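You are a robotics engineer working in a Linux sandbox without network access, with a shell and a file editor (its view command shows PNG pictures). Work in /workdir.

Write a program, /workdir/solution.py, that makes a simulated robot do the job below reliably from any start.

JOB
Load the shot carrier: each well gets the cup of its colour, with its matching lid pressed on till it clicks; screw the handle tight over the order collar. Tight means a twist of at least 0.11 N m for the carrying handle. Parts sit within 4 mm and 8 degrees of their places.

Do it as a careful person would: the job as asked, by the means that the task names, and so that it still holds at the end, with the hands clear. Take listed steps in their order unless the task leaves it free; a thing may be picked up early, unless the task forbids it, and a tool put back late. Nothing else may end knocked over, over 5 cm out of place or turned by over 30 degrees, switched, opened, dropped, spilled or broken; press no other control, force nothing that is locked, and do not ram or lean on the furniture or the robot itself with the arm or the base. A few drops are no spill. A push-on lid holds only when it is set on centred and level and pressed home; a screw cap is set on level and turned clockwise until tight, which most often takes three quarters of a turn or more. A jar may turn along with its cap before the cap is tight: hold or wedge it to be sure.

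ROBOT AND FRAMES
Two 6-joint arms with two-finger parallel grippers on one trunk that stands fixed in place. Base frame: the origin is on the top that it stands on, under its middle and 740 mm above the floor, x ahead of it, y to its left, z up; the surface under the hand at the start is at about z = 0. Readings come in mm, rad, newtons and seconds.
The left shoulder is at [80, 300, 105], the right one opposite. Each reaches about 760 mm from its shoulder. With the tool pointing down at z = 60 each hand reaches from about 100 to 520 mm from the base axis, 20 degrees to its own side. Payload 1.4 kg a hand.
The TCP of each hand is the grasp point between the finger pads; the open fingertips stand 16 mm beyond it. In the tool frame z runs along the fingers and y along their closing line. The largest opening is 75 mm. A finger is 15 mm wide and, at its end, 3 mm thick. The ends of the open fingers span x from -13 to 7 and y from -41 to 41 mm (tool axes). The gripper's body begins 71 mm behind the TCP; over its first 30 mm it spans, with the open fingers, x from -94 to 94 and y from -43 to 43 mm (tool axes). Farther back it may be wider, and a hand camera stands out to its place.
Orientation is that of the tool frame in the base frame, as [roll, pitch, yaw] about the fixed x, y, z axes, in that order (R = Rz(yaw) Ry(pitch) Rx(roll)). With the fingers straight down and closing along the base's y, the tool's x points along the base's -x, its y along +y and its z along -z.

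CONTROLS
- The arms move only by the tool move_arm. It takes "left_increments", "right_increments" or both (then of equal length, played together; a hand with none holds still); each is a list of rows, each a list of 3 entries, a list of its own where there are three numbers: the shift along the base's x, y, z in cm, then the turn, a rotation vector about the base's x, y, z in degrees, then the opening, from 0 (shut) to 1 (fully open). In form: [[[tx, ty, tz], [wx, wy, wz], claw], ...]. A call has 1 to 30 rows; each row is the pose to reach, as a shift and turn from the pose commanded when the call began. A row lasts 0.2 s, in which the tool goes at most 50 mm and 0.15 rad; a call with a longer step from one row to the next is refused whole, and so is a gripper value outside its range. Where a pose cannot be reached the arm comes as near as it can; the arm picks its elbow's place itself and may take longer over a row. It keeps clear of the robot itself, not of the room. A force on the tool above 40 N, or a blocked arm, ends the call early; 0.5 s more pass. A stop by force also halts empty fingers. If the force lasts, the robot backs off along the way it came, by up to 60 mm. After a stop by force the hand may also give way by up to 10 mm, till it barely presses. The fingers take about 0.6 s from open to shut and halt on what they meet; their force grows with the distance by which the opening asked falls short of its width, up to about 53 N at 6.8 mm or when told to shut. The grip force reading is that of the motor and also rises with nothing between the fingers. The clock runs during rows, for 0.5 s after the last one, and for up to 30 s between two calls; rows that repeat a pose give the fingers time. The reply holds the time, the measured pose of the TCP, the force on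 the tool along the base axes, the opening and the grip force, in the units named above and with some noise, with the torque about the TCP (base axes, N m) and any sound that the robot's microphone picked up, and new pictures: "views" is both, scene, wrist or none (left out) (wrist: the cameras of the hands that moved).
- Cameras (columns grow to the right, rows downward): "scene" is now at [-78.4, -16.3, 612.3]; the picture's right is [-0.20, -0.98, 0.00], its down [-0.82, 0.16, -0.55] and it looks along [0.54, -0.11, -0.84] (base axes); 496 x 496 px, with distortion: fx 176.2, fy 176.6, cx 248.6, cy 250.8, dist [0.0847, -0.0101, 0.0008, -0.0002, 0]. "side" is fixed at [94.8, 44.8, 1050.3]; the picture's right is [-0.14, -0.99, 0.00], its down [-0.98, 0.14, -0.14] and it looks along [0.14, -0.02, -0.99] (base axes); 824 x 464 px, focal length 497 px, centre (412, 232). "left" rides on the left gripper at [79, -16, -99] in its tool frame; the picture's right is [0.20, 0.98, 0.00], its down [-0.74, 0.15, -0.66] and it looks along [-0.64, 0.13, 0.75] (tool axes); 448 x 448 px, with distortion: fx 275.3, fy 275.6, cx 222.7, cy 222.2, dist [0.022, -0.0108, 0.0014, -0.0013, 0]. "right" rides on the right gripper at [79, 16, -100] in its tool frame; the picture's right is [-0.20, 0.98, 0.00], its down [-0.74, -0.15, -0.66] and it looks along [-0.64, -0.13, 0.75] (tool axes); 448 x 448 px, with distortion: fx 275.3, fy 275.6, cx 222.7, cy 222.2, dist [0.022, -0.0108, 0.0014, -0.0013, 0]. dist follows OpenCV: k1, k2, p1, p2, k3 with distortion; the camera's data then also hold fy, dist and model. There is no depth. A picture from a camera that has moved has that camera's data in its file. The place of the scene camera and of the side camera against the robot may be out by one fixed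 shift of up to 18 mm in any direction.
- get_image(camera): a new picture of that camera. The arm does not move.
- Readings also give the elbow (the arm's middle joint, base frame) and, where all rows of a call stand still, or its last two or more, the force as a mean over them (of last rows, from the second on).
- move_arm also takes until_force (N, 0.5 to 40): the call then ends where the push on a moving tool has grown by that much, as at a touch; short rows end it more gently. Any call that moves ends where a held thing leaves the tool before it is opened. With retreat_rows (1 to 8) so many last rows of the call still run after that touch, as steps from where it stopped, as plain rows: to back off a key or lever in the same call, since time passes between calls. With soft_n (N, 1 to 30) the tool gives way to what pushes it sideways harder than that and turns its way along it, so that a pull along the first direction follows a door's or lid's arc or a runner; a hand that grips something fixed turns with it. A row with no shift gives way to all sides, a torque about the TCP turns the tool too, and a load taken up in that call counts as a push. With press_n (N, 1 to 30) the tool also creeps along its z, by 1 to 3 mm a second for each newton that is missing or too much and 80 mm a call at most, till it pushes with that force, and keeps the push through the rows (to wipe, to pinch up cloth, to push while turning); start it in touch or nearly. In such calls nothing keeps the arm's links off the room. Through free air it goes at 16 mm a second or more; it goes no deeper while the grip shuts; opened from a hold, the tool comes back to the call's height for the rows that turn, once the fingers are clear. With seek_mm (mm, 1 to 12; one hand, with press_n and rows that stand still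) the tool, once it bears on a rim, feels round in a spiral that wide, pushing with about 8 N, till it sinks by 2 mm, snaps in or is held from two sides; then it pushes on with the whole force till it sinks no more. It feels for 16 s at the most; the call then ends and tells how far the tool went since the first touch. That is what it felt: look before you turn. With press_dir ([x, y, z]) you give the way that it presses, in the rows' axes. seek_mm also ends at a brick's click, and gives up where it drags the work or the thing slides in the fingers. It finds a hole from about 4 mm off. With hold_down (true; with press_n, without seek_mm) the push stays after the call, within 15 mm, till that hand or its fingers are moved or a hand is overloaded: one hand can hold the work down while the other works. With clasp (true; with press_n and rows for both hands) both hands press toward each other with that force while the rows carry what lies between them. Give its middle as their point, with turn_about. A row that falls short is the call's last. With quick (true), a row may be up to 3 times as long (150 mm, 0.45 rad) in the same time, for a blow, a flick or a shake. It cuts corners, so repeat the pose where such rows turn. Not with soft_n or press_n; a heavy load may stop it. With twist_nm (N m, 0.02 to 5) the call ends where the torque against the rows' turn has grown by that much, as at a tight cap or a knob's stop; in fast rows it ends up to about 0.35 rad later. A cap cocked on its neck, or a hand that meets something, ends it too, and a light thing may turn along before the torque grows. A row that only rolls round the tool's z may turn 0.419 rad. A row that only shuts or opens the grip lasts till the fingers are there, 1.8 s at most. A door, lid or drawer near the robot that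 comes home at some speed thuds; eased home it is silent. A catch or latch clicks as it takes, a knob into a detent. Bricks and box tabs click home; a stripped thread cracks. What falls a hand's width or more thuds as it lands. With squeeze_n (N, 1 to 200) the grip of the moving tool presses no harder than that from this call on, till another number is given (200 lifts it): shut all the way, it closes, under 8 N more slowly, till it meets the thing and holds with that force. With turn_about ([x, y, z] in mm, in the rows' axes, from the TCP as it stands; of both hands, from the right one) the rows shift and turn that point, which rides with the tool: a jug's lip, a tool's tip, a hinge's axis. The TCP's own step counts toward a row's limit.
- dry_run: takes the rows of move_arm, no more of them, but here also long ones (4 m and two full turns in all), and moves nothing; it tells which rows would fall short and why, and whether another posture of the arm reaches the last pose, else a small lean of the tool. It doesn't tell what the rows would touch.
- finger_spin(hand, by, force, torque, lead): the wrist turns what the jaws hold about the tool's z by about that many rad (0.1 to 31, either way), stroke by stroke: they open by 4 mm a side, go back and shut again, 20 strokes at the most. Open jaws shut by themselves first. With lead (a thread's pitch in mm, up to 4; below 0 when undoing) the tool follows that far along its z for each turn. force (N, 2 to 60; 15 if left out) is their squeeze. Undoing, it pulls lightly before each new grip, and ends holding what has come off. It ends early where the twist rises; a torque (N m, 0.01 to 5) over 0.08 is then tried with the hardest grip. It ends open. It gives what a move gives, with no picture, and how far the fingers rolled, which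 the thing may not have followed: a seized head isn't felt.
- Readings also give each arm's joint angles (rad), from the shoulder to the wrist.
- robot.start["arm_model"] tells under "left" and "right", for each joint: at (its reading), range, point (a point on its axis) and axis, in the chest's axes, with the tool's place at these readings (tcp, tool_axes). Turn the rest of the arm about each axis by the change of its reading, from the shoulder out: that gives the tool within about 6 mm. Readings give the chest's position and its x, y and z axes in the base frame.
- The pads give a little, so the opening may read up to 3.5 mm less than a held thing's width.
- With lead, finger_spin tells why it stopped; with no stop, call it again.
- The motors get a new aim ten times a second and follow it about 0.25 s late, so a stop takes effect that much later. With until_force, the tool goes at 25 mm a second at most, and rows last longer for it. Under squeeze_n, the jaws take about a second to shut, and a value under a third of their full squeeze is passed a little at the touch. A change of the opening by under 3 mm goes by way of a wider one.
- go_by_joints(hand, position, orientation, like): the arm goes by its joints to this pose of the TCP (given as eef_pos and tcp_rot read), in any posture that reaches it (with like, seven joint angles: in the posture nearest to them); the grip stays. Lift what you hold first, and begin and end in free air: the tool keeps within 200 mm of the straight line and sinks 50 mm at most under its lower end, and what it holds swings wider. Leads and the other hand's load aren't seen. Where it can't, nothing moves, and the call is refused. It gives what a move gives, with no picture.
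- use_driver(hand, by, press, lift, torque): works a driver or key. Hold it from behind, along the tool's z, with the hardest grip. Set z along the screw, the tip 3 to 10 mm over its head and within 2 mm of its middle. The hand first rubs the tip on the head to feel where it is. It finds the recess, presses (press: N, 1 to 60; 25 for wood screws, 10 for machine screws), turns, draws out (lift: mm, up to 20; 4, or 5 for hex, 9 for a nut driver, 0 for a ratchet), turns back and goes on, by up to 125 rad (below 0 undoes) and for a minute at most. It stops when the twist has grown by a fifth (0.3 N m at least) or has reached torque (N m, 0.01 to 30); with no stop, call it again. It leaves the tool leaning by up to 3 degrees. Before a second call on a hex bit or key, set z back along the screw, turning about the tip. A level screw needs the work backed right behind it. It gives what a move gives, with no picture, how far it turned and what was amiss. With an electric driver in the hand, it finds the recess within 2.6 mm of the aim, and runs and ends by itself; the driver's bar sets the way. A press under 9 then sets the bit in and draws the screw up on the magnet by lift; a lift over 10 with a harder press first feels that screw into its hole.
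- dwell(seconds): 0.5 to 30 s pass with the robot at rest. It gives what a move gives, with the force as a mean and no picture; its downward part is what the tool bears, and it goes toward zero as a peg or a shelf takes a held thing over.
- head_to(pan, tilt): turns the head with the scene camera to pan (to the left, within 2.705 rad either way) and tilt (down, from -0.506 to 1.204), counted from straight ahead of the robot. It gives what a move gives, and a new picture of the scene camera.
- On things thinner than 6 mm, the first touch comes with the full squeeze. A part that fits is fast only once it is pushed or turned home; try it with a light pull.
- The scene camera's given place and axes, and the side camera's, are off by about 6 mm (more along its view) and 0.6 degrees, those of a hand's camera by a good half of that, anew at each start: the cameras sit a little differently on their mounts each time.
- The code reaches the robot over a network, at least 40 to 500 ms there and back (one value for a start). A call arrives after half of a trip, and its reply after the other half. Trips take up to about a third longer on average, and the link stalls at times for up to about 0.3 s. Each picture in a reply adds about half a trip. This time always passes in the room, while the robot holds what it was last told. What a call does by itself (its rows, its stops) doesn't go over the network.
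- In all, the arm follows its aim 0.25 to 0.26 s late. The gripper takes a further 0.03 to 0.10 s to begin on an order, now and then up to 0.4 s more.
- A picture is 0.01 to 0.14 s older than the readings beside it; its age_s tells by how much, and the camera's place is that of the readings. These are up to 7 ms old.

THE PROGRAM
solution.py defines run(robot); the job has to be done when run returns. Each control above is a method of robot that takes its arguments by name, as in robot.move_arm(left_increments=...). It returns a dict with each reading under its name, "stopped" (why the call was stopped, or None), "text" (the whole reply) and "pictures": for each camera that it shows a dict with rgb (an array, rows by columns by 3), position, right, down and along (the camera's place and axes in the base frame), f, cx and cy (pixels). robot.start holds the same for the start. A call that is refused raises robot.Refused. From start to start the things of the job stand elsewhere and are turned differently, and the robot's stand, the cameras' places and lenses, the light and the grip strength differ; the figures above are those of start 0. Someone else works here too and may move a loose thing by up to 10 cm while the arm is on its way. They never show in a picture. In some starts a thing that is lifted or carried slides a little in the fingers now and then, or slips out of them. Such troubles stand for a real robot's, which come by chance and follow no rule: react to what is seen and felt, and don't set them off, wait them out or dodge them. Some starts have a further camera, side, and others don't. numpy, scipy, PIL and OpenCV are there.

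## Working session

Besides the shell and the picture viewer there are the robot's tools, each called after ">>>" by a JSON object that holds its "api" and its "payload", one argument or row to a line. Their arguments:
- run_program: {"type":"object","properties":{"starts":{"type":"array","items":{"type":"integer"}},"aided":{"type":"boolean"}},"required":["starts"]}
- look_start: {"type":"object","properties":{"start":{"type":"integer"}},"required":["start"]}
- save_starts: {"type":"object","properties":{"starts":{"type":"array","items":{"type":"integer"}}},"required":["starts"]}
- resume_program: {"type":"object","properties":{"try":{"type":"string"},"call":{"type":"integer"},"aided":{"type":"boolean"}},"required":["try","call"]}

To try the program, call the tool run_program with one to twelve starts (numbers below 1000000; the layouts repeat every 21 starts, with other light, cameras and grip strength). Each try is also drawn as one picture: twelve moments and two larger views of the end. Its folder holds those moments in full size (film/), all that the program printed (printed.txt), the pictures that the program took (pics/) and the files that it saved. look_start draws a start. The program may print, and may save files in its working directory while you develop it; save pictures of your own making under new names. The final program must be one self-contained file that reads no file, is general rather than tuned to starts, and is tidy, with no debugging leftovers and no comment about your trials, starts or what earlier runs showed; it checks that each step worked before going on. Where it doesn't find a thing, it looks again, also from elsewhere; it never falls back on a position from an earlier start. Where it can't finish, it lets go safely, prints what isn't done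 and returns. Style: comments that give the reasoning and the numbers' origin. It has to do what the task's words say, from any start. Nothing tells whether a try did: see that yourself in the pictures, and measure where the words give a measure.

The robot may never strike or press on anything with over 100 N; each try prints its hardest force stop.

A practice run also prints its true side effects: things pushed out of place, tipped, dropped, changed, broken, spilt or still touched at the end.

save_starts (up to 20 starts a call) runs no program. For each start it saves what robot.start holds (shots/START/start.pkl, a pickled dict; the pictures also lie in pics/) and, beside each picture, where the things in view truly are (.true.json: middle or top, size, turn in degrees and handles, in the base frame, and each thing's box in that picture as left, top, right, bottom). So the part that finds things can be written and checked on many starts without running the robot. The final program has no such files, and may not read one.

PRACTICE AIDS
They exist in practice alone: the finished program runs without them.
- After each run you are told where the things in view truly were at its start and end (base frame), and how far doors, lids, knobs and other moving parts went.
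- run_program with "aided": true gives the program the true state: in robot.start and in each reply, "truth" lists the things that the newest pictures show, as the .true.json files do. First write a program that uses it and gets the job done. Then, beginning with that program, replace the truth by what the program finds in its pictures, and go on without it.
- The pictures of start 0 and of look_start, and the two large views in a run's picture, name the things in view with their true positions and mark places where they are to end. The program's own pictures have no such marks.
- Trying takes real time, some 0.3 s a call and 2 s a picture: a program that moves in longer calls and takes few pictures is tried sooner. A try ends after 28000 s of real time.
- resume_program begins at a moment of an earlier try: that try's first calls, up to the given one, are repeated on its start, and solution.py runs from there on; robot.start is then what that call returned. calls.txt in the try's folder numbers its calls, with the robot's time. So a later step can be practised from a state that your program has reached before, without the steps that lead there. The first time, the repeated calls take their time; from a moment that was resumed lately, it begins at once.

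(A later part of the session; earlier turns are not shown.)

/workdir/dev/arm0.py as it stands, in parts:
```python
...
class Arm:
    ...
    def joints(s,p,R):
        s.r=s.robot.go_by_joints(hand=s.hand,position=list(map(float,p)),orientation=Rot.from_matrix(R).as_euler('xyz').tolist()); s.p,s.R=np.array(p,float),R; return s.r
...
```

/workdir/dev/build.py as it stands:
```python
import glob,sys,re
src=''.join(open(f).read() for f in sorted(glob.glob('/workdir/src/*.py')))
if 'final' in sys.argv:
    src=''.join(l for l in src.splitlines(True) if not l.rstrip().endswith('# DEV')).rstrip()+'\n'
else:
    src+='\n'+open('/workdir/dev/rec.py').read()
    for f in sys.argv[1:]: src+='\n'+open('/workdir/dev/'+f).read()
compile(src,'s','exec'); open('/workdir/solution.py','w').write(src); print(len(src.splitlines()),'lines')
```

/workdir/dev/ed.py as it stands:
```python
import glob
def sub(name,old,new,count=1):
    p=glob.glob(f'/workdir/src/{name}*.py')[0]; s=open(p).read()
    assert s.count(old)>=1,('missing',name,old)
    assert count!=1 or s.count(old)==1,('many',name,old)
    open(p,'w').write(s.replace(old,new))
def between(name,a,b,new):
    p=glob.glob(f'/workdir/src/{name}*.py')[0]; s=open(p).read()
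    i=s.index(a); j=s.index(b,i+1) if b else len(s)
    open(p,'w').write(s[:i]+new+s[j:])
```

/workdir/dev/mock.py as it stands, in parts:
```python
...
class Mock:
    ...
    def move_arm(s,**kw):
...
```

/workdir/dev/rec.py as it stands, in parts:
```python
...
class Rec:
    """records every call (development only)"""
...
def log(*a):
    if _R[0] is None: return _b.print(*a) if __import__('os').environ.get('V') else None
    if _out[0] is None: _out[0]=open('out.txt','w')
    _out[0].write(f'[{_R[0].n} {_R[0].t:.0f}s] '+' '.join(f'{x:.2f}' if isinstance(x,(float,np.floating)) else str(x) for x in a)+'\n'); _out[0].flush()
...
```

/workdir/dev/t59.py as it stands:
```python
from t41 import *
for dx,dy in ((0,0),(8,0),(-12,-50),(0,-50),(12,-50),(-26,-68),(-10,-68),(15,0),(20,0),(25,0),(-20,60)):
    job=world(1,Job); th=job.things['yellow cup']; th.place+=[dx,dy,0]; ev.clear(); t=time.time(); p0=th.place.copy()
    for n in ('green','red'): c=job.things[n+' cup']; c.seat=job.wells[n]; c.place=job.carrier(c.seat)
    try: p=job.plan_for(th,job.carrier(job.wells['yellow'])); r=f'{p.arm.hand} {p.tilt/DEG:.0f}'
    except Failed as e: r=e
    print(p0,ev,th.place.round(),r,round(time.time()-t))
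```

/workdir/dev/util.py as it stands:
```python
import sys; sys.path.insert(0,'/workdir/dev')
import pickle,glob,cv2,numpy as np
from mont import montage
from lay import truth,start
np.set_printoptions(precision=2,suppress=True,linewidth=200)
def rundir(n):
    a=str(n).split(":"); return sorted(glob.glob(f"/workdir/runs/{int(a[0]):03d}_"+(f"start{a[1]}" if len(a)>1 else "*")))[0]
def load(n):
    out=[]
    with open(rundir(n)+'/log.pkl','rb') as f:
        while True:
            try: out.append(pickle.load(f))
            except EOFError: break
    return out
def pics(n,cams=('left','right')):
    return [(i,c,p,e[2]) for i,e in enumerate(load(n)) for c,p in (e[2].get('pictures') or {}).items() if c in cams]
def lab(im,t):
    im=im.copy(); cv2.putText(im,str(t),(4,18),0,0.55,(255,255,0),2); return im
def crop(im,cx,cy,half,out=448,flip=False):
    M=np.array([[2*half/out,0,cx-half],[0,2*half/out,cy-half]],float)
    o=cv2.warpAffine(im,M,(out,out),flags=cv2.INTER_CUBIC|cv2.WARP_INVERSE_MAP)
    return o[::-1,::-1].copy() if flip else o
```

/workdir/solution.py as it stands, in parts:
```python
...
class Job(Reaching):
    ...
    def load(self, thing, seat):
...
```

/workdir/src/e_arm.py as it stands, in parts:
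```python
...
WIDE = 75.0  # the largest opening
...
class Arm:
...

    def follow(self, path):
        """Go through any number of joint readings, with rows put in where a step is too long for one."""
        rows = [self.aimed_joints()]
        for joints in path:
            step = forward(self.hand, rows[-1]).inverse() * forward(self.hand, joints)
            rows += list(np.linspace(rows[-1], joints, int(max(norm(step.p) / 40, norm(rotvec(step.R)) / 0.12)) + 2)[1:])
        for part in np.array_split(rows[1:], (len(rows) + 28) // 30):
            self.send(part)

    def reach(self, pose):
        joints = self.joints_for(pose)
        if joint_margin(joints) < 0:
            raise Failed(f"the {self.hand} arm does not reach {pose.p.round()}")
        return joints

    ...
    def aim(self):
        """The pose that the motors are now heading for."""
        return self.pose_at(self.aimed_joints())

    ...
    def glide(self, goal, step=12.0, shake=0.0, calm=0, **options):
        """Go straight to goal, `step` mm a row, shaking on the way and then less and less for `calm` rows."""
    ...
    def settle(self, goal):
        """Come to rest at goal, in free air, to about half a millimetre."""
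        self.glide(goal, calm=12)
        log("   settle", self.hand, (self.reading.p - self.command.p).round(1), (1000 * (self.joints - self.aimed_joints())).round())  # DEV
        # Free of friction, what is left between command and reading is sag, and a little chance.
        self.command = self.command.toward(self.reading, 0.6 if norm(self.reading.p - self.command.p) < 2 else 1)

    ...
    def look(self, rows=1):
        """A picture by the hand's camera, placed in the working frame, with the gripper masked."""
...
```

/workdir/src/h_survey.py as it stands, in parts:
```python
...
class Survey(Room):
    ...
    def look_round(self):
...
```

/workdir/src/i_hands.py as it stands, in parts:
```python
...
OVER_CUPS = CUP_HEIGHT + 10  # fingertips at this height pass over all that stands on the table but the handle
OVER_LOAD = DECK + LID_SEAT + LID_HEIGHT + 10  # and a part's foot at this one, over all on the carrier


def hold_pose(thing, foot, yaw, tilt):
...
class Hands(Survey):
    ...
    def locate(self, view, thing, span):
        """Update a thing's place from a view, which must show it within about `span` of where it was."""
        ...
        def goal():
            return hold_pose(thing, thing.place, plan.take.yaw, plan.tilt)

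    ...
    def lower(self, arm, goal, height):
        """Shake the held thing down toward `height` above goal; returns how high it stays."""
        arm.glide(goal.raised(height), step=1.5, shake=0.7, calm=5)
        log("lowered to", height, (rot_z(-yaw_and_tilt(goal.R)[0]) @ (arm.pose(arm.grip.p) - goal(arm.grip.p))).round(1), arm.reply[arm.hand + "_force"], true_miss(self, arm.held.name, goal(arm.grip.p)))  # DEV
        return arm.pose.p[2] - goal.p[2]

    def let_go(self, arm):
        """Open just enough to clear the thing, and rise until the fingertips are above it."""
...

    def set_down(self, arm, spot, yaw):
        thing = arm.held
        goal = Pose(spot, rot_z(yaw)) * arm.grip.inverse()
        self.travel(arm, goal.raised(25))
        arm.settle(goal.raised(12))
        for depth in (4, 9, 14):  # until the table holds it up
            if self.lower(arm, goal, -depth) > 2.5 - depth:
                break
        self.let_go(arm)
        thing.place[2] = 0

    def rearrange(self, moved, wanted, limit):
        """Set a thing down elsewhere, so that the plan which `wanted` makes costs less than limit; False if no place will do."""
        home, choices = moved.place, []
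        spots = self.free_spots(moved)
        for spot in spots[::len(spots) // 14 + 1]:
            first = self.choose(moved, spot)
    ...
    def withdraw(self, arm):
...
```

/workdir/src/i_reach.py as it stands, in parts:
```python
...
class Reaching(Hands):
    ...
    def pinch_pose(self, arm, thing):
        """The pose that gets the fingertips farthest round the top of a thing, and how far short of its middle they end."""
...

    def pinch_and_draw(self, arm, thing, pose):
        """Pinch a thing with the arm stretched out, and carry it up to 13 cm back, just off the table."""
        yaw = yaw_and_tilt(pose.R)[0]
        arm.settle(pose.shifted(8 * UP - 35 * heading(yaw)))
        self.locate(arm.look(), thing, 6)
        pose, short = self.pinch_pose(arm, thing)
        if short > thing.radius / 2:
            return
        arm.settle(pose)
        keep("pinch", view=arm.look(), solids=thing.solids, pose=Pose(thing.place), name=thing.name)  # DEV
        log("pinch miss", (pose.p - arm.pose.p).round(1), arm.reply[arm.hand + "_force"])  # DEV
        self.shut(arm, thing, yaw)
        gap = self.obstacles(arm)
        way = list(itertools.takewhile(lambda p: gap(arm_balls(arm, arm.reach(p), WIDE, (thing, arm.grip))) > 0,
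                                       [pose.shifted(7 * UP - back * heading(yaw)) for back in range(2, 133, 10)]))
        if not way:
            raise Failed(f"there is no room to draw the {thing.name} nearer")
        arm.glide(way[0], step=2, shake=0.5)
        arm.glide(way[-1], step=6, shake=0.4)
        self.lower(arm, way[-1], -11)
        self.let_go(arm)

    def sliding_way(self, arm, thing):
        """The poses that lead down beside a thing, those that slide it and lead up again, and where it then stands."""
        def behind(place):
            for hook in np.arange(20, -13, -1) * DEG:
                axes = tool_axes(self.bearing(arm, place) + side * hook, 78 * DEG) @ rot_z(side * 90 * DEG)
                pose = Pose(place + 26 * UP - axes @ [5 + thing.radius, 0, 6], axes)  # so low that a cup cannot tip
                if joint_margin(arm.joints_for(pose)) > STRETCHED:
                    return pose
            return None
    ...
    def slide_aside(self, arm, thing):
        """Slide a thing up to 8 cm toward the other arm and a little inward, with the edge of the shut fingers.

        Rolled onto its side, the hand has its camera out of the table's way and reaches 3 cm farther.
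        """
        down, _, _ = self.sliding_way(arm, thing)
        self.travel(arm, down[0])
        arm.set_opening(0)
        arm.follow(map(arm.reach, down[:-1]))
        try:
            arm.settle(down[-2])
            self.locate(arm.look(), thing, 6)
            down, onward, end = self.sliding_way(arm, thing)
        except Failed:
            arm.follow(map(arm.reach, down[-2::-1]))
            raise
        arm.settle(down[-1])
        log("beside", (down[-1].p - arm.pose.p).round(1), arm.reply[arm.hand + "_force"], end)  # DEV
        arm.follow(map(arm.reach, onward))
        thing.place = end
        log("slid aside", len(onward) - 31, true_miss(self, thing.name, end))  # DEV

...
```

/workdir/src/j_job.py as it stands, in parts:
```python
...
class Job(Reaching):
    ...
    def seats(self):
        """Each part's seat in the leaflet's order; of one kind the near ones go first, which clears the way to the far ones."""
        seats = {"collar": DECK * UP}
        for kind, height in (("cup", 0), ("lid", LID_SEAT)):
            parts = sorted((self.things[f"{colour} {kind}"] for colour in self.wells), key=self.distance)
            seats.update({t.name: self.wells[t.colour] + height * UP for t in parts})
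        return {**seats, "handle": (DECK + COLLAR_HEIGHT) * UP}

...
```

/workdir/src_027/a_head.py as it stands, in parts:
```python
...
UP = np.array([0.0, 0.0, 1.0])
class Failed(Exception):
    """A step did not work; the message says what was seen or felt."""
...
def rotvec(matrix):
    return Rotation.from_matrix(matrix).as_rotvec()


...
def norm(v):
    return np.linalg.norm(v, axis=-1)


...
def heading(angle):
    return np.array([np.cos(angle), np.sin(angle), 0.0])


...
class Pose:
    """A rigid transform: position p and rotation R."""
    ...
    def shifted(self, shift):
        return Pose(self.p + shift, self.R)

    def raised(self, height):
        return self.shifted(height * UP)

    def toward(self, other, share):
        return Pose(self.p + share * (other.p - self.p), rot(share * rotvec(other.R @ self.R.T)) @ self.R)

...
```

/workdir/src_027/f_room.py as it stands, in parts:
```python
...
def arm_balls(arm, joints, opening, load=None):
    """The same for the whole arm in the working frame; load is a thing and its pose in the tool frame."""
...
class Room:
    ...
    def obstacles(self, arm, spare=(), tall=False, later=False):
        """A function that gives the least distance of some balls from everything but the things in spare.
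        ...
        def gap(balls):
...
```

View /workdir/out/m.png

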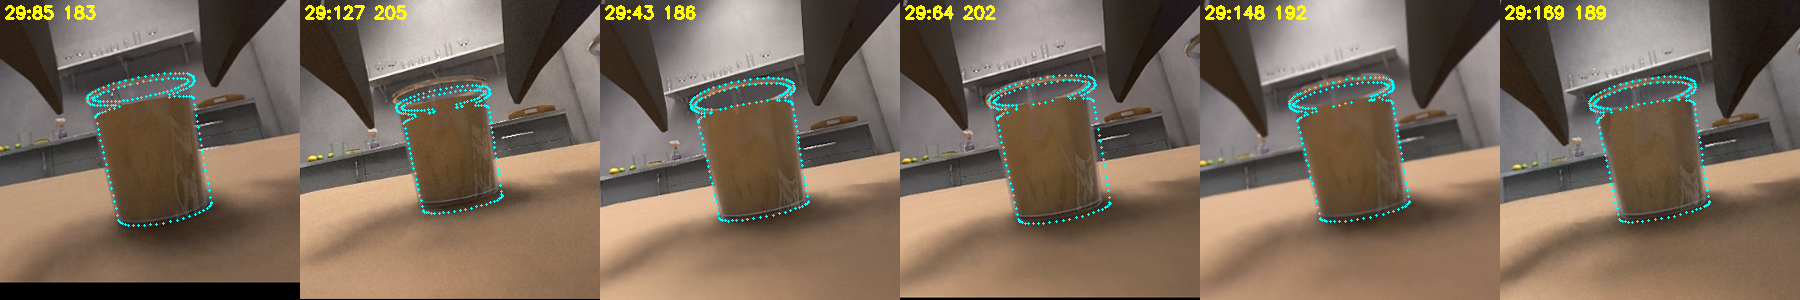

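```bash
cd /workdir/dev; grep -l "left the tool" ../runs/*/out.txt | while read f; do echo $f; grep -B3 -A3 "FAILED.*left the tool" $f | grep -v "! move\|settle" | cut -c1-130; done | head -90; cat x7.py; cat embed.py
```

```text
../runs/025_start26/out.txt
[428 940s] carrier 0.87 303 [-0.6  1.3 -0.2] [ 0.   0.2 -0.5]
[428 940s] screw 1117 T 0.36 drag 0.74 lag 2.22 [0.4, -2.1, 6.0] z36.0 t0 y76.0 c[409.0, -104.0, -178.0]
[429 942s] FAILED the right arm did not get there: stopped in row 4 (right hand): the held thing left the tool; the commanded pose
[436 956s] carrier 0.88 638 [ 1.9 -2.1 -0.6] [ 0.3 -0.  -0.2]
[436 956s] seated? handle 0.90 111 0.47 T[0 0 1] t0
[436 956s] plan handle 13.94 right 25.00 28.19 56.00 88.19
../runs/026_start22/out.txt
[195 539s] gripped 47.40 16.20
[196 541s] FAILED the right arm did not get there: stopped in row 4 (right hand): the held thing left the tool; the commanded pose
[204 559s] seek yellow cup 0 3 [615. -70.   0.] 0.77 T[3 1 0] t0
[204 559s] plan yellow cup 21.62 right 40.00 23.25 74.00 39.41
[206 565s] locate yellow cup 0.83 115 [3.9 1.8 1.3] [619.  -68.6   1.3] T[-1 -1 -1] t0
../runs/027_start106/out.txt
[219 596s] gripped 30.80 45.80
[221 598s] grip handle 30.80 0.84 116 [-0.   0.5  0.4] [-0.7  0.4  0.1] T[-4  5  1] t0
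[222 600s] FAILED the right arm did not get there: stopped in row 10 (right hand): the held thing left the tool; the commanded pos
[231 623s] seek handle 0 3 [  99. -174.    0.] 0.77 T[-4  6  0] t0
[242 660s] seek red lid 0 4 [  85. -125.    0.] 0.96 T[-2  7  0] t0
[242 660s] relay handle [ 210. -180.    0.] right 5.00
../runs/029_start85/out.txt
[183 535s] pinch miss [-1.  -0.8 -4.8] [-5.2, -2.5, -1.0]
[184 539s] gripped 48.30 15.30
[186 543s] FAILED the right arm did not get there: stopped in row 10 (right hand): the held thing left the tool; the commanded pos
[194 562s] seek yellow cup 0 3 [701. -20.   0.] 0.56 T[ 20  15 -16] t83
[194 562s] pinch -5.00 62.00 [ 0.46  1.22  0.54  0.34  1.57 -0.  ]
[194 562s] pinch -5.00 53.00 [ 0.44  1.14  0.57  0.45  1.59 -0.01]
def run(robot):
    S=restore(robot); job=S.job
    job.load(job.things[S.name],S.seat); log('DONE')
_run=run
def run(robot):
    try: _run(robot)
    except Exception as e: log(_tb.format_exc())
# embed.py run tag : writes state.py that restores the job
import sys,pickle,base64
from util import rundir
with open(rundir(sys.argv[1])+'/keep.pkl','rb') as f:
    while True:
        tag,n,kw=pickle.load(f)
        if tag==sys.argv[2] and (len(sys.argv)<4 or n>=int(sys.argv[3])): break
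kw.pop('views',None)
src=open('lib.py').read(); un=src[src.index('def _un'):src.index('def kept')]
open('state.py','w').write(un+f'''
def restore(robot):
    import base64
    S=_types.SimpleNamespace(**_un(pickle.loads(base64.b64decode({base64.b64encode(pickle.dumps(kw))!r}))))
    robot=Rec(robot); S.job.robot=robot
    for a in S.job.arms.values():
        a.robot=robot
        if a.held: a.held=S.job.things[a.held.name]
    return S
''')
print('resume at call',n)
```

```bash
cd /workdir/dev; cp ../solution.py ../out/solution_029.py; python3 - <<'EOF'
from lib import *
L=load('29:85'); rows=L[186][1]['right_increments']
print(np.array([r[0]+r[1] for r in rows])[:12])
open('../solution.py','w').write(f'''
import numpy as np
rows={rows!r}
def run(robot):
    last=np.zeros(6)
    for k in range(0,16,2):
        part=[np.r_[r[0],r[1]]-last for r in rows[k:k+2]]; last=last+part[-1]
        r=robot.move_arm(right_increments=[[p[:3].tolist(),p[3:].tolist(),0.0] for p in part],views='wrist')
        print(k,r['right_eef_pos'],r['right_grip_width'],r['right_grip_force'],[(x['centre'],x['tilt']) for x in r['truth'] if x['name']=='yellow shot cup'],r['stopped'])
        if r['stopped']: break
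''')
EOF
```

```text
[[-0.62 -0.12 -0.15  0.04  0.37 -0.24]
 [-0.98 -0.57  0.16 -0.04 -0.44  0.28]
 [-1.68 -0.58 -0.13  0.03  0.32 -0.21]
 [-2.06 -1.03  0.17 -0.05 -0.48  0.31]
 [-2.74 -1.05 -0.12  0.03  0.28 -0.18]
 [-3.14 -1.5   0.18 -0.05 -0.53  0.34]
 [-3.8  -1.51 -0.11  0.02  0.23 -0.15]
 [-4.22 -1.96  0.19 -0.06 -0.57  0.37]
 [-4.87 -1.98 -0.1   0.02  0.19 -0.12]
 [-5.3  -2.43  0.19 -0.06 -0.62  0.4 ]
 [-5.93 -2.45 -0.08  0.01  0.15 -0.1 ]
 [-6.38 -2.9   0.2  -0.07 -0.66  0.42]]
```

>>> {"api": "resume_program", "payload": {
  "try": "029_start85",
  "call": 185,
  "aided": true
}}

```text
start 85: the program ran to its end; ended at 551 s after 8 calls; force stops 0; side effects: shot yellow is still touched; picture: runs/030_start85/film.png
truly, at the start (base frame, mm): shot carrier middle [415.0, -53.0, 25.0], turned -169.0 degrees; green shot cup middle [600.0, 57.0, 26.0], turned -107.0 degrees; yellow shot cup middle [767.0, 37.0, 26.0], turned -104.0 degrees; red shot cup middle [511.0, -194.0, 26.0], turned -122.0 degrees; order collar middle [309.0, -210.0, 10.0], turned 114.0 degrees; green shot lid middle [255.0, 5.0, 6.0], turned -146.0 degrees; yellow shot lid middle [276.0, 154.0, 6.0], turned -166.0 degrees; red shot lid middle [76.0, -123.0, 6.0], turned -44.0 degrees; carrying handle middle [87.0, -160.0, 52.0], turned 127.0 degrees; leaflet middle [444.0, -357.0, 133.0], turned -180.0 degrees; blue shot lid middle [170.0, -100.0, 6.0], turned 180.0 degrees; blue shot cup middle [730.0, -120.0, 26.0], turned 180.0 degrees
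truly, at the end (base frame, mm): shot carrier middle [415.0, -53.0, 25.0], turned -169.0 degrees; green shot cup middle [367.0, -36.0, 42.0], turned -129.0 degrees; yellow shot cup middle [656.0, -64.0, 26.0], turned -103.0 degrees; red shot cup middle [451.0, -20.0, 42.0], turned -99.0 degrees; order collar middle [415.0, -52.0, 26.0], turned 169.0 degrees; green shot lid middle [255.0, 5.0, 6.0], turned -146.0 degrees; yellow shot lid middle [276.0, 154.0, 6.0], turned -166.0 degrees; red shot lid middle [76.0, -123.0, 6.0], turned -44.0 degrees; carrying handle middle [87.0, -160.0, 52.0], turned 127.0 degrees; blue shot cup middle [730.0, -120.0, 26.0], turned 180.0 degrees; leaflet middle [444.0, -357.0, 133.0], turned -180.0 degrees
0 [721.8, -28.0, 61.5] 48.3 15.0 [([737.0, -32.0, 41.0], 1)] None
2 [712.9, -32.1, 72.6] 48.3 15.1 [([721.0, -38.0, 26.0], 0)] None
4 [703.0, -37.2, 73.4] 48.3 15.4 [([711.0, -41.0, 26.0], 0)] None
6 [691.4, -41.4, 72.9] 48.3 15.2 [([700.0, -47.0, 26.0], 0)] None
8 [680.5, -46.8, 72.2] 48.3 15.2 [([689.0, -51.0, 26.0], 0)] None
10 [669.6, -50.5, 71.9] 48.3 14.9 [([678.0, -55.0, 26.0], 0)] None
12 [658.2, -55.6, 71.7] 48.3 14.8 [([666.0, -60.0, 26.0], 0)] None
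14 [648.2, -60.9, 71.3] 48.3 14.9 [([656.0, -64.0, 26.0], 0)] None
```

```bash
cd /workdir/dev; cat > ../solution.py <<'EOF'
import numpy as np
def run(robot):
    def go(rows,tag):
        r=robot.move_arm(right_increments=[[list(p),[0,0,0],0.0] for p in rows],views='wrist')
        print(tag,round(r['t'],1),r['right_eef_pos'],r['right_joint angles'][1:5],r['right_force'],[(x['centre'][2],x['tilt']) for x in r['truth'] if x['name']=='yellow shot cup'],r['stopped'] or '')
    for k in range(5): go([[0,0,0]],'stay')
    for k in range(4):
        go([[-0.46,-0.19,0.1]],'back5')
        for j in range(2): go([[0,0,0]],'stay')
EOF
```

```text
(no output)
```

>>> {"api": "resume_program", "payload": {
  "try": "029_start85",
  "call": 185,
  "aided": true
}}

```text
start 85: the program ran to its end; ended at 559 s after 17 calls; force stops 0; side effects: shot yellow is still touched; picture: runs/031_start85/film.png
truly, at the start (base frame, mm): shot carrier middle [415.0, -53.0, 25.0], turned -169.0 degrees; green shot cup middle [600.0, 57.0, 26.0], turned -107.0 degrees; yellow shot cup middle [767.0, 37.0, 26.0], turned -104.0 degrees; red shot cup middle [511.0, -194.0, 26.0], turned -122.0 degrees; order collar middle [309.0, -210.0, 10.0], turned 114.0 degrees; green shot lid middle [255.0, 5.0, 6.0], turned -146.0 degrees; yellow shot lid middle [276.0, 154.0, 6.0], turned -166.0 degrees; red shot lid middle [76.0, -123.0, 6.0], turned -44.0 degrees; carrying handle middle [87.0, -160.0, 52.0], turned 127.0 degrees; leaflet middle [444.0, -357.0, 133.0], turned -180.0 degrees; blue shot lid middle [170.0, -100.0, 6.0], turned 180.0 degrees; blue shot cup middle [730.0, -120.0, 26.0], turned 180.0 degrees
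truly, at the end (base frame, mm): shot carrier middle [415.0, -53.0, 25.0], turned -169.0 degrees; green shot cup middle [367.0, -36.0, 42.0], turned -129.0 degrees; yellow shot cup middle [723.0, -37.0, 26.0], turned -104.0 degrees; red shot cup middle [451.0, -20.0, 42.0], turned -99.0 degrees; order collar middle [415.0, -52.0, 26.0], turned 169.0 degrees; green shot lid middle [255.0, 5.0, 6.0], turned -146.0 degrees; yellow shot lid middle [276.0, 154.0, 6.0], turned -166.0 degrees; red shot lid middle [76.0, -123.0, 6.0], turned -44.0 degrees; carrying handle middle [87.0, -160.0, 52.0], turned 127.0 degrees; blue shot cup middle [730.0, -120.0, 26.0], turned 180.0 degrees; leaflet middle [444.0, -357.0, 133.0], turned -180.0 degrees
stay 541.0 [733.7, -22.6, 74.4] [1.246, 0.0, 0.504, 0.204] [-2.8, -1.8, -0.7] [(28.0, 1)] 
stay 542.1 [733.7, -22.6, 74.4] [1.246, 0.0, 0.504, 0.204] [-2.7, -2.6, -0.6] [(27.0, 1)] 
stay 543.1 [733.7, -22.6, 74.4] [1.246, 0.0, 0.504, 0.204] [-3.0, -0.3, 1.3] [(27.0, 1)] 
stay 544.2 [733.7, -22.6, 74.4] [1.246, 0.0, 0.504, 0.204] [-2.6, -1.9, 0.8] [(27.0, 1)] 
stay 545.3 [733.7, -22.6, 74.4] [1.246, 0.0, 0.504, 0.204] [-2.4, -1.0, 0.3] [(27.0, 1)] 
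back5 546.4 [727.2, -26.5, 63.2] [1.203, 0.0, 0.609, 0.169] [19.3, 8.9, -2.1] [(30.0, 1)] 
stay 547.5 [729.6, -24.2, 73.2] [1.199, 0.0, 0.6, 0.159] [12.5, 6.0, 0.6] [(26.0, 1)] 
stay 548.6 [729.6, -24.2, 73.2] [1.197, 0.0, 0.6, 0.159] [12.8, 6.0, 1.5] [(26.0, 1)] 
back5 549.6 [725.1, -25.8, 73.2] [1.148, 0.0, 0.698, 0.11] [10.4, 4.5, 1.3] [(26.0, 0)] 
stay 550.7 [725.1, -25.8, 72.7] [1.15, 0.0, 0.698, 0.11] [8.0, 2.6, 0.6] [(26.0, 0)] 
stay 551.8 [724.8, -26.0, 72.6] [1.15, 0.0, 0.698, 0.11] [6.1, 3.2, 0.8] [(26.0, 0)] 
back5 552.9 [719.1, -28.3, 73.3] [1.101, 0.0, 0.787, 0.07] [11.0, 4.9, -0.2] [(26.0, 0)] 
stay 554.0 [719.0, -28.5, 72.5] [1.103, 0.0, 0.787, 0.072] [6.2, 2.1, 0.5] [(26.0, 0)] 
stay 555.1 [719.0, -28.5, 72.5] [1.103, 0.0, 0.787, 0.072] [4.5, 1.1, 0.3] [(26.0, 0)] 
back5 556.1 [714.3, -30.4, 72.8] [1.068, 0.0, 0.85, 0.042] [9.1, 3.6, 0.6] [(26.0, 0)] 
stay 557.2 [714.2, -30.5, 72.3] [1.07, 0.0, 0.85, 0.042] [5.2, 1.6, 0.4] [(26.0, 0)] 
stay 558.3 [714.2, -30.5, 72.3] [1.068, 0.0, 0.852, 0.042] [5.4, 0.8, -0.2] [(26.0, 0)]
```

```bash
cd /workdir/dev; cat > /tmp/e.py <<'EOF'
from ed import *
sub('e_','''    def follow(self, path):
''','''    def follow(self, path, elbow_step=np.inf):
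''')
sub('e_','''            rows += list(np.linspace(rows[-1], joints, int(max(norm(step.p) / 40, norm(rotvec(step.R)) / 0.12)) + 2)[1:])
''','''            count = max(norm(step.p) / 40, norm(rotvec(step.R)) / 0.12, abs(joints[2] - rows[-1][2]) / elbow_step)
            rows += list(np.linspace(rows[-1], joints, int(count) + 2)[1:])
''')
sub('e_','''    def reach(self, pose):
''','''    def creep(self, poses):
        """Go through poses near full stretch.  There 5 mm take 0.1 rad of the elbow, which in one row makes the hand bob."""
        self.follow(map(self.reach, poses), elbow_step=0.02)

    def reach(self, pose):
''')
sub('i_r','''        arm.settle(pose.shifted(8 * UP - 35 * heading(yaw)))
        self.locate(arm.look(), thing, 6)
        pose, short = self.pinch_pose(arm, thing)
        if short > thing.radius / 2:
            return
        arm.settle(pose)
''','''        self.stretch(arm, pose.shifted(8 * UP - 35 * heading(yaw)))
        self.locate(arm.look(), thing, 6)
        pose, short = self.pinch_pose(arm, thing)
        if short > thing.radius / 2:
            return
        self.stretch(arm, pose)
''')
sub('i_r','''    def pinch_and_draw(''','''    def stretch(self, arm, goal):
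        arm.creep([arm.aim().toward(goal, share) for share in np.linspace(0.1, 1, 10)])
        arm.settle(goal)

    def pinch_and_draw(''')
sub('i_r','''[pose.shifted(7 * UP - back * heading(yaw)) for back in range(2, 133, 10)]''','''[pose.shifted(13 * UP - back * heading(yaw)) for back in range(2, 133, 10)]''')
sub('i_r','''        arm.glide(way[0], step=2, shake=0.5)
        arm.glide(way[-1], step=6, shake=0.4)
        self.lower(arm, way[-1], -11)
        self.let_go(arm)
''','''        arm.glide(way[0], step=2, shake=0.5)
        arm.creep(way)
        self.ground(arm, way[-1].raised(-13))
''')
sub('i_h','''        arm.settle(goal.raised(12))
        for depth in (4, 9, 14):  # until the table holds it up
            if self.lower(arm, goal, -depth) > 2.5 - depth:
                break
        self.let_go(arm)
        thing.place[2] = 0
''','''        arm.settle(goal.raised(12))
        self.ground(arm, goal)

    def ground(self, arm, goal):
        """Lower the held thing until the table holds it up, at about goal, and let go."""
        thing = arm.held
        for depth in (4, 9, 14):
            if self.lower(arm, goal, -depth) > 2.5 - depth:
                break
        self.let_go(arm)
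        thing.place[2] = 0
''')
sub('i_h','''    def set_down(self, arm, spot, yaw):
        thing = arm.held
''','''    def set_down(self, arm, spot, yaw):
''')
sub('i_r','arm.follow(map(arm.reach, down[:-1]))','arm.creep(down[:-1])')
sub('i_r','arm.follow(map(arm.reach, down[-2::-1]))','arm.creep(down[-2::-1])')
sub('i_r','        arm.settle(down[-1])\n','        self.stretch(arm, down[-1])\n')
sub('i_r','arm.follow(map(arm.reach, onward))','arm.creep(onward)')
EOF
PYTHONPATH=. python3 /tmp/e.py; python3 t59.py | head -3; python3 embed.py 29:85 load 150; python3 build.py state.py x7.py
```

```text
[767.  37.   0.] ['SLIDE[720. -33.]', 'PINCH', 'RELAY yellow cup[ 510. -150.]'] [ 510. -150.    0.] right 15 10
[775.  37.   0.] ['SLIDE[737. -33.]', 'PINCH', 'RELAY yellow cup[ 510. -150.]'] [ 510. -150.    0.] right 15 11
[755. -13.   0.] ['SLIDE[743. -34.]', 'PINCH', 'RELAY yellow cup[ 510. -150.]'] [ 510. -150.    0.] right 15 9
resume at call 156
1904 lines
```

>>> {"api": "resume_program", "payload": {
  "try": "029_start85",
  "call": 156,
  "aided": true
}}

```text
start 85: the program ran to its end; ended at 698 s after 77 calls; force stops 0; side effects: none; picture: runs/032_start85/film.png
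truly, at the start (base frame, mm): shot carrier middle [415.0, -53.0, 25.0], turned -169.0 degrees; green shot cup middle [600.0, 57.0, 26.0], turned -107.0 degrees; yellow shot cup middle [767.0, 37.0, 26.0], turned -104.0 degrees; red shot cup middle [511.0, -194.0, 26.0], turned -122.0 degrees; order collar middle [309.0, -210.0, 10.0], turned 114.0 degrees; green shot lid middle [255.0, 5.0, 6.0], turned -146.0 degrees; yellow shot lid middle [276.0, 154.0, 6.0], turned -166.0 degrees; red shot lid middle [76.0, -123.0, 6.0], turned -44.0 degrees; carrying handle middle [87.0, -160.0, 52.0], turned 127.0 degrees; leaflet middle [444.0, -357.0, 133.0], turned -180.0 degrees; blue shot lid middle [170.0, -100.0, 6.0], turned 180.0 degrees; blue shot cup middle [730.0, -120.0, 26.0], turned 180.0 degrees
truly, at the end (base frame, mm): shot carrier middle [415.0, -53.0, 25.0], turned -169.0 degrees; green shot cup middle [367.0, -36.0, 42.0], turned -129.0 degrees; yellow shot cup middle [423.0, -102.0, 42.0], turned -99.0 degrees; red shot cup middle [451.0, -20.0, 42.0], turned -99.0 degrees; order collar middle [415.0, -52.0, 26.0], turned 169.0 degrees; green shot lid middle [255.0, 5.0, 6.0], turned -146.0 degrees; yellow shot lid middle [276.0, 154.0, 6.0], turned -166.0 degrees; red shot lid middle [76.0, -123.0, 6.0], turned -44.0 degrees; carrying handle middle [87.0, -160.0, 52.0], turned 127.0 degrees; leaflet middle [444.0, -357.0, 133.0], turned -180.0 degrees; blue shot lid middle [170.0, -100.0, 6.0], turned 180.0 degrees; blue shot cup middle [730.0, -120.0, 26.0], turned 180.0 degrees
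```

```bash
cd /workdir/dev; ./o 32 XXX | cut -c1-150 | head -48
```

```text
== /workdir/runs/032_start85/out.txt
[0 0s] pinch 31.00 66.00 [0.35 1.26 0.52 0.25 1.57 -0. ]
[0 0s] pinch 37.00 66.00 [0.46 1.26 0.5 0.16 1.59 -0. ]
[2 445s] locate yellow cup 0.74 73 [4.4 -0.3 -0.7] [782.7 36. -0.7] T[-4 -3 1] t0
[2 445s] pinch 35.00 66.00 [0.35 1.27 0.52 0.25 1.57 -0. ]
[4 452s] settle left [1.2 -1.3 2.8] [2. 1. -7. -3. 3. 2.]
[5 453s] locate yellow cup 0.74 146 [-3.5 0.6 4.3] [779.2 36.6 3.6] T[0 -4 -4] t0
[5 453s] pinch 33.00 66.00 [0.35 1.25 0.54 0.25 1.57 -0. ]
[11 484s] settle left [0.3 0.2 -0. ] [0. 0. 0. -2. 3. -1.]
[12 485s] locate yellow cup 0.62 114 [-0.9 0.5 -0.3] [778.3 37.1 3.3] T[1 -4 -3] t0
[14 492s] settle left [-0.1 -0.8 0.4] [1. 2. -4. 0. -2. 1.]
[14 492s] beside [0.1 0.7 -0.3] [-1, -0.5, -0.8] [746.8 -36.39 3.27]
[18 519s] slid aside 21 T[8 3 -3] t0
[19 520s] pinch 29.00 66.00 [0.46 1.26 0.53 0.24 1.57 0. ]
[19 520s] pinch -5.00 61.00 [0.39 1.23 0.5 0.29 1.59 -0.01]
[23 537s] locate yellow cup 0.79 93 [12.6 9.9 -1.6] [759.4 -26.5 -1.6] T[-5 -7 2] t0
[23 537s] pinch -5.00 66.00 [0.4 1.23 0.56 0.13 1.59 -0. ]
[25 545s] settle right [0.9 1.2 1.5] [2. 1. -3. -5. 3. -2.]
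[26 546s] locate yellow cup 0.74 158 [2.9 -1.1 1.9] [762.4 -27.7 0.4] T[-8 -6 0] t0
[26 546s] pinch -3.00 66.00 [0.39 1.24 0.54 0.14 1.59 -0. ]
[28 553s] settle right [0.1 0.1 1.4] [0. -3. 4. -6. 1. 1.]
[29 554s] locate yellow cup 0.58 127 [-1. -1. 1.5] [761.4 -28.7 1.8] T[-7 -5 -2] t0
[29 554s] pinch -5.00 66.00 [0.39 1.25 0.52 0.16 1.59 -0. ]
[31 564s] settle right [0. 0.7 -3.5] [1. 8. -6. 1. 2. -1.]
[32 565s] pinch miss [0. -0.5 3.5] [6, 1.9, 0.1]
[33 568s] gripped 48.50 15.90
[38 591s] lowered to -4 [-0.6 -0.7 2.4] [-0.4, -0.6, 0.6] T[-1 -5 -5] t1
[40 595s] let go yellow cup T[-1 -4 -8] t0
[42 599s] relay yellow cup [510. -180. 0.] right 40.00
[44 613s] locate yellow cup 0.76 169 [2.3 0.3 -0.4] [642.1 -81.5 -0.4] T[-3 -4 0] t0
[45 617s] settle right [-0.7 -0.9 1.9] [-1. -6. 4. 2. -1. -0.]
[46 618s] locate yellow cup 0.78 173 [1.6 -0.8 0.6] [643.7 -82.3 0.1] T[-5 -3 0] t0
[47 622s] settle right [0.9 1.1 2.4] [2. 1. -7. 2. 2. 1.]
[48 623s] locate yellow cup 0.78 169 [-1.3 0.4 0.2] [642.4 -81.9 0.3] T[-3 -4 0] t0
[48 623s] grasp miss [-2.26 -0.84 -2.11]
[49 626s] settle right [-0.5 -1.2 -0.3] [-2. 2. -5. 9. -3. 1.]
[50 630s] gripped 47.00 16.20
[52 632s] grip yellow cup 47.00 0.71 156 [-0.5 -1.2 0.3] [0.2 -0. -0.2] T[-5 -4 -1] t0
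[54 643s] settle right [-2.8 -1.2 -3.2] [-0. 1. 5. 7. 3. 3.]
[55 646s] lowered to -4 [3.5 0.6 -1. ] [0, 0.3, -0.2] T[-2 -1 0] t1
[57 651s] let go yellow cup T[-5 -3 1] t0
[59 655s] plan yellow cup 12.78 right 10.00 18.18 74.00 30.95
[61 660s] locate yellow cup 0.76 157 [-3.6 -1.2 -0.4] [509.5 -179.6 -0.4] T[-1 -1 0] t0
[62 663s] settle right [2.3 1.4 2.9] [1. -1. -9. -2. -2. -2.]
[63 664s] locate yellow cup 0.72 152 [0.1 0.1 -0.3] [509.6 -179.5 -0.7] T[-1 -1 1] t0
[64 668s] settle right [0.2 0.2 0.3] [-1. -2. 3. -4. -3. 1.]
[65 669s] locate yellow cup 0.88 192 [0.3 -0.3 -0.2] [510. -179.7 -0.9] T[-2 -1 1] t0
[65 669s] grasp miss [0.15 -0.56 -0.43]
```

```bash
cd /workdir/dev; cat > /tmp/e.py <<'EOF'
from ed import *
sub('i_h','''        arm.settle(goal.raised(12))
        self.ground(arm, goal)
''','''        self.ground(arm, goal)
''')
sub('i_h','''        thing = arm.held
        for depth in (4, 9, 14):''','''        thing = arm.held
        arm.settle(goal.raised(SKIM))
        for depth in (4, 9, 14):''')
sub('i_h','''# and a part's foot at this one, over all on the carrier
''','''# and a part's foot at this one, over all on the carrier
SKIM = 12.0  # a held thing aimed this high clears the table although the arm may sag by a centimetre
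''')
between('i_r','''        gap = self.obstacles(arm)
        way = list(''','''    def sliding_way''','''        gap, lifted = self.obstacles(arm), Pose([*pose.p[:2], arm.pose.p[2] + SKIM], pose.R)
        way = list(itertools.takewhile(lambda p: gap(arm_balls(arm, arm.reach(p), WIDE, (thing, arm.grip))) > 0,
                                       [lifted.shifted(-back * heading(yaw)) for back in range(2, 133, 10)]))
        if not way:
            raise Failed(f"there is no room to draw the {thing.name} nearer")
        arm.glide(way[0], step=2, shake=0.5)
        arm.creep(way)
        self.ground(arm, way[-1].raised(-SKIM))

''')
between('z_','def run',None,'''def run(robot):
    robot = Rec(robot)  # DEV
    job, loaded = Job(robot), []
    try:
        job.look_round()
        for name, seat in job.seats().items():
            job.load(job.things[name], seat)
            loaded.append(name)
        print("The carrier is loaded and its handle is tight.")
        log("DONE")  # DEV
    except (Failed, robot.Refused) as error:
        parts = ["collar", *(f"{colour} {kind}" for kind in ("cup", "lid") for colour in job.wells or ["any"]), "handle"]
        print(f"Stopped: {error}.  Not loaded: {', '.join(name for name in parts if name not in loaded)}.")
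        log("STOPPED", error)  # DEV
    finally:
        for arm in job.arms.values():
            job.withdraw(arm)
''')
EOF
PYTHONPATH=. python3 /tmp/e.py; python3 t41.py 1; python3 build.py; for f in ../runs/029_*/out.txt; do grep "screw" $f | tail -3 | awk '{printf "%s T%s d%s lag%s | ", $4,$6,$8,$10} END {print $14}'; done
```

```text
1 r20/7 r20/5 RELAY green cup[450. 150.] l15/5 SLIDE[720. -33.] PINCH RELAY yellow cup[ 300. -120.] r10/5 RELAY handle[150. -30.] r20/6 r20/5 r15/5 r25/5 51s
1876 lines
1088 T0.11 d-0.07 lag1.45 | 1095 T0.28 d-0.14 lag1.86 | 1102 T0.42 d-0.00 lag2.81 | z36.0
1110 T0.25 d0.54 lag1.70 | 1117 T0.21 d0.62 lag1.89 | 1124 T0.39 d0.54 lag2.79 | z36.0
1100 T0.21 d0.01 lag1.36 | 1107 T0.27 d0.18 lag2.01 | 1114 T0.37 d0.06 lag2.77 | z36.0
1091 T0.19 d0.41 lag0.71 | 1098 T0.25 d1.71 lag1.10 | 1105 T0.32 d4.62 lag1.76 | z36.0
1095 T0.14 d0.09 lag1.22 | 1102 T0.23 d0.04 lag1.86 | 1109 T0.37 d0.08 lag2.58 | z36.0
1098 T0.17 d0.10 lag1.93 | 1105 T0.24 d0.12 lag2.10 | 1110 T0.34 d0.62 lag2.70 | z36.0
1100 T0.29 d0.73 lag1.63 | 1107 T0.26 d0.55 lag2.10 | 1114 T0.44 d0.51 lag2.79 | z36.0
1091 T0.15 d0.06 lag0.84 | 1098 T0.19 d0.47 lag0.85 | 1105 T0.28 d1.92 lag1.69 | z36.0
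1091 T0.16 d-0.00 lag0.88 | 1098 T0.27 d1.40 lag1.68 | 1105 T0.26 d4.25 lag1.65 | z36.0
1095 T0.25 d-0.01 lag1.66 | 1102 T0.30 d-0.17 lag2.28 | 1109 T0.39 d0.59 lag3.01 | z36.0
1100 T0.27 d0.83 lag1.85 | 1107 T0.24 d1.91 lag2.03 | 1114 T0.40 d2.82 lag2.79 | z36.0
```

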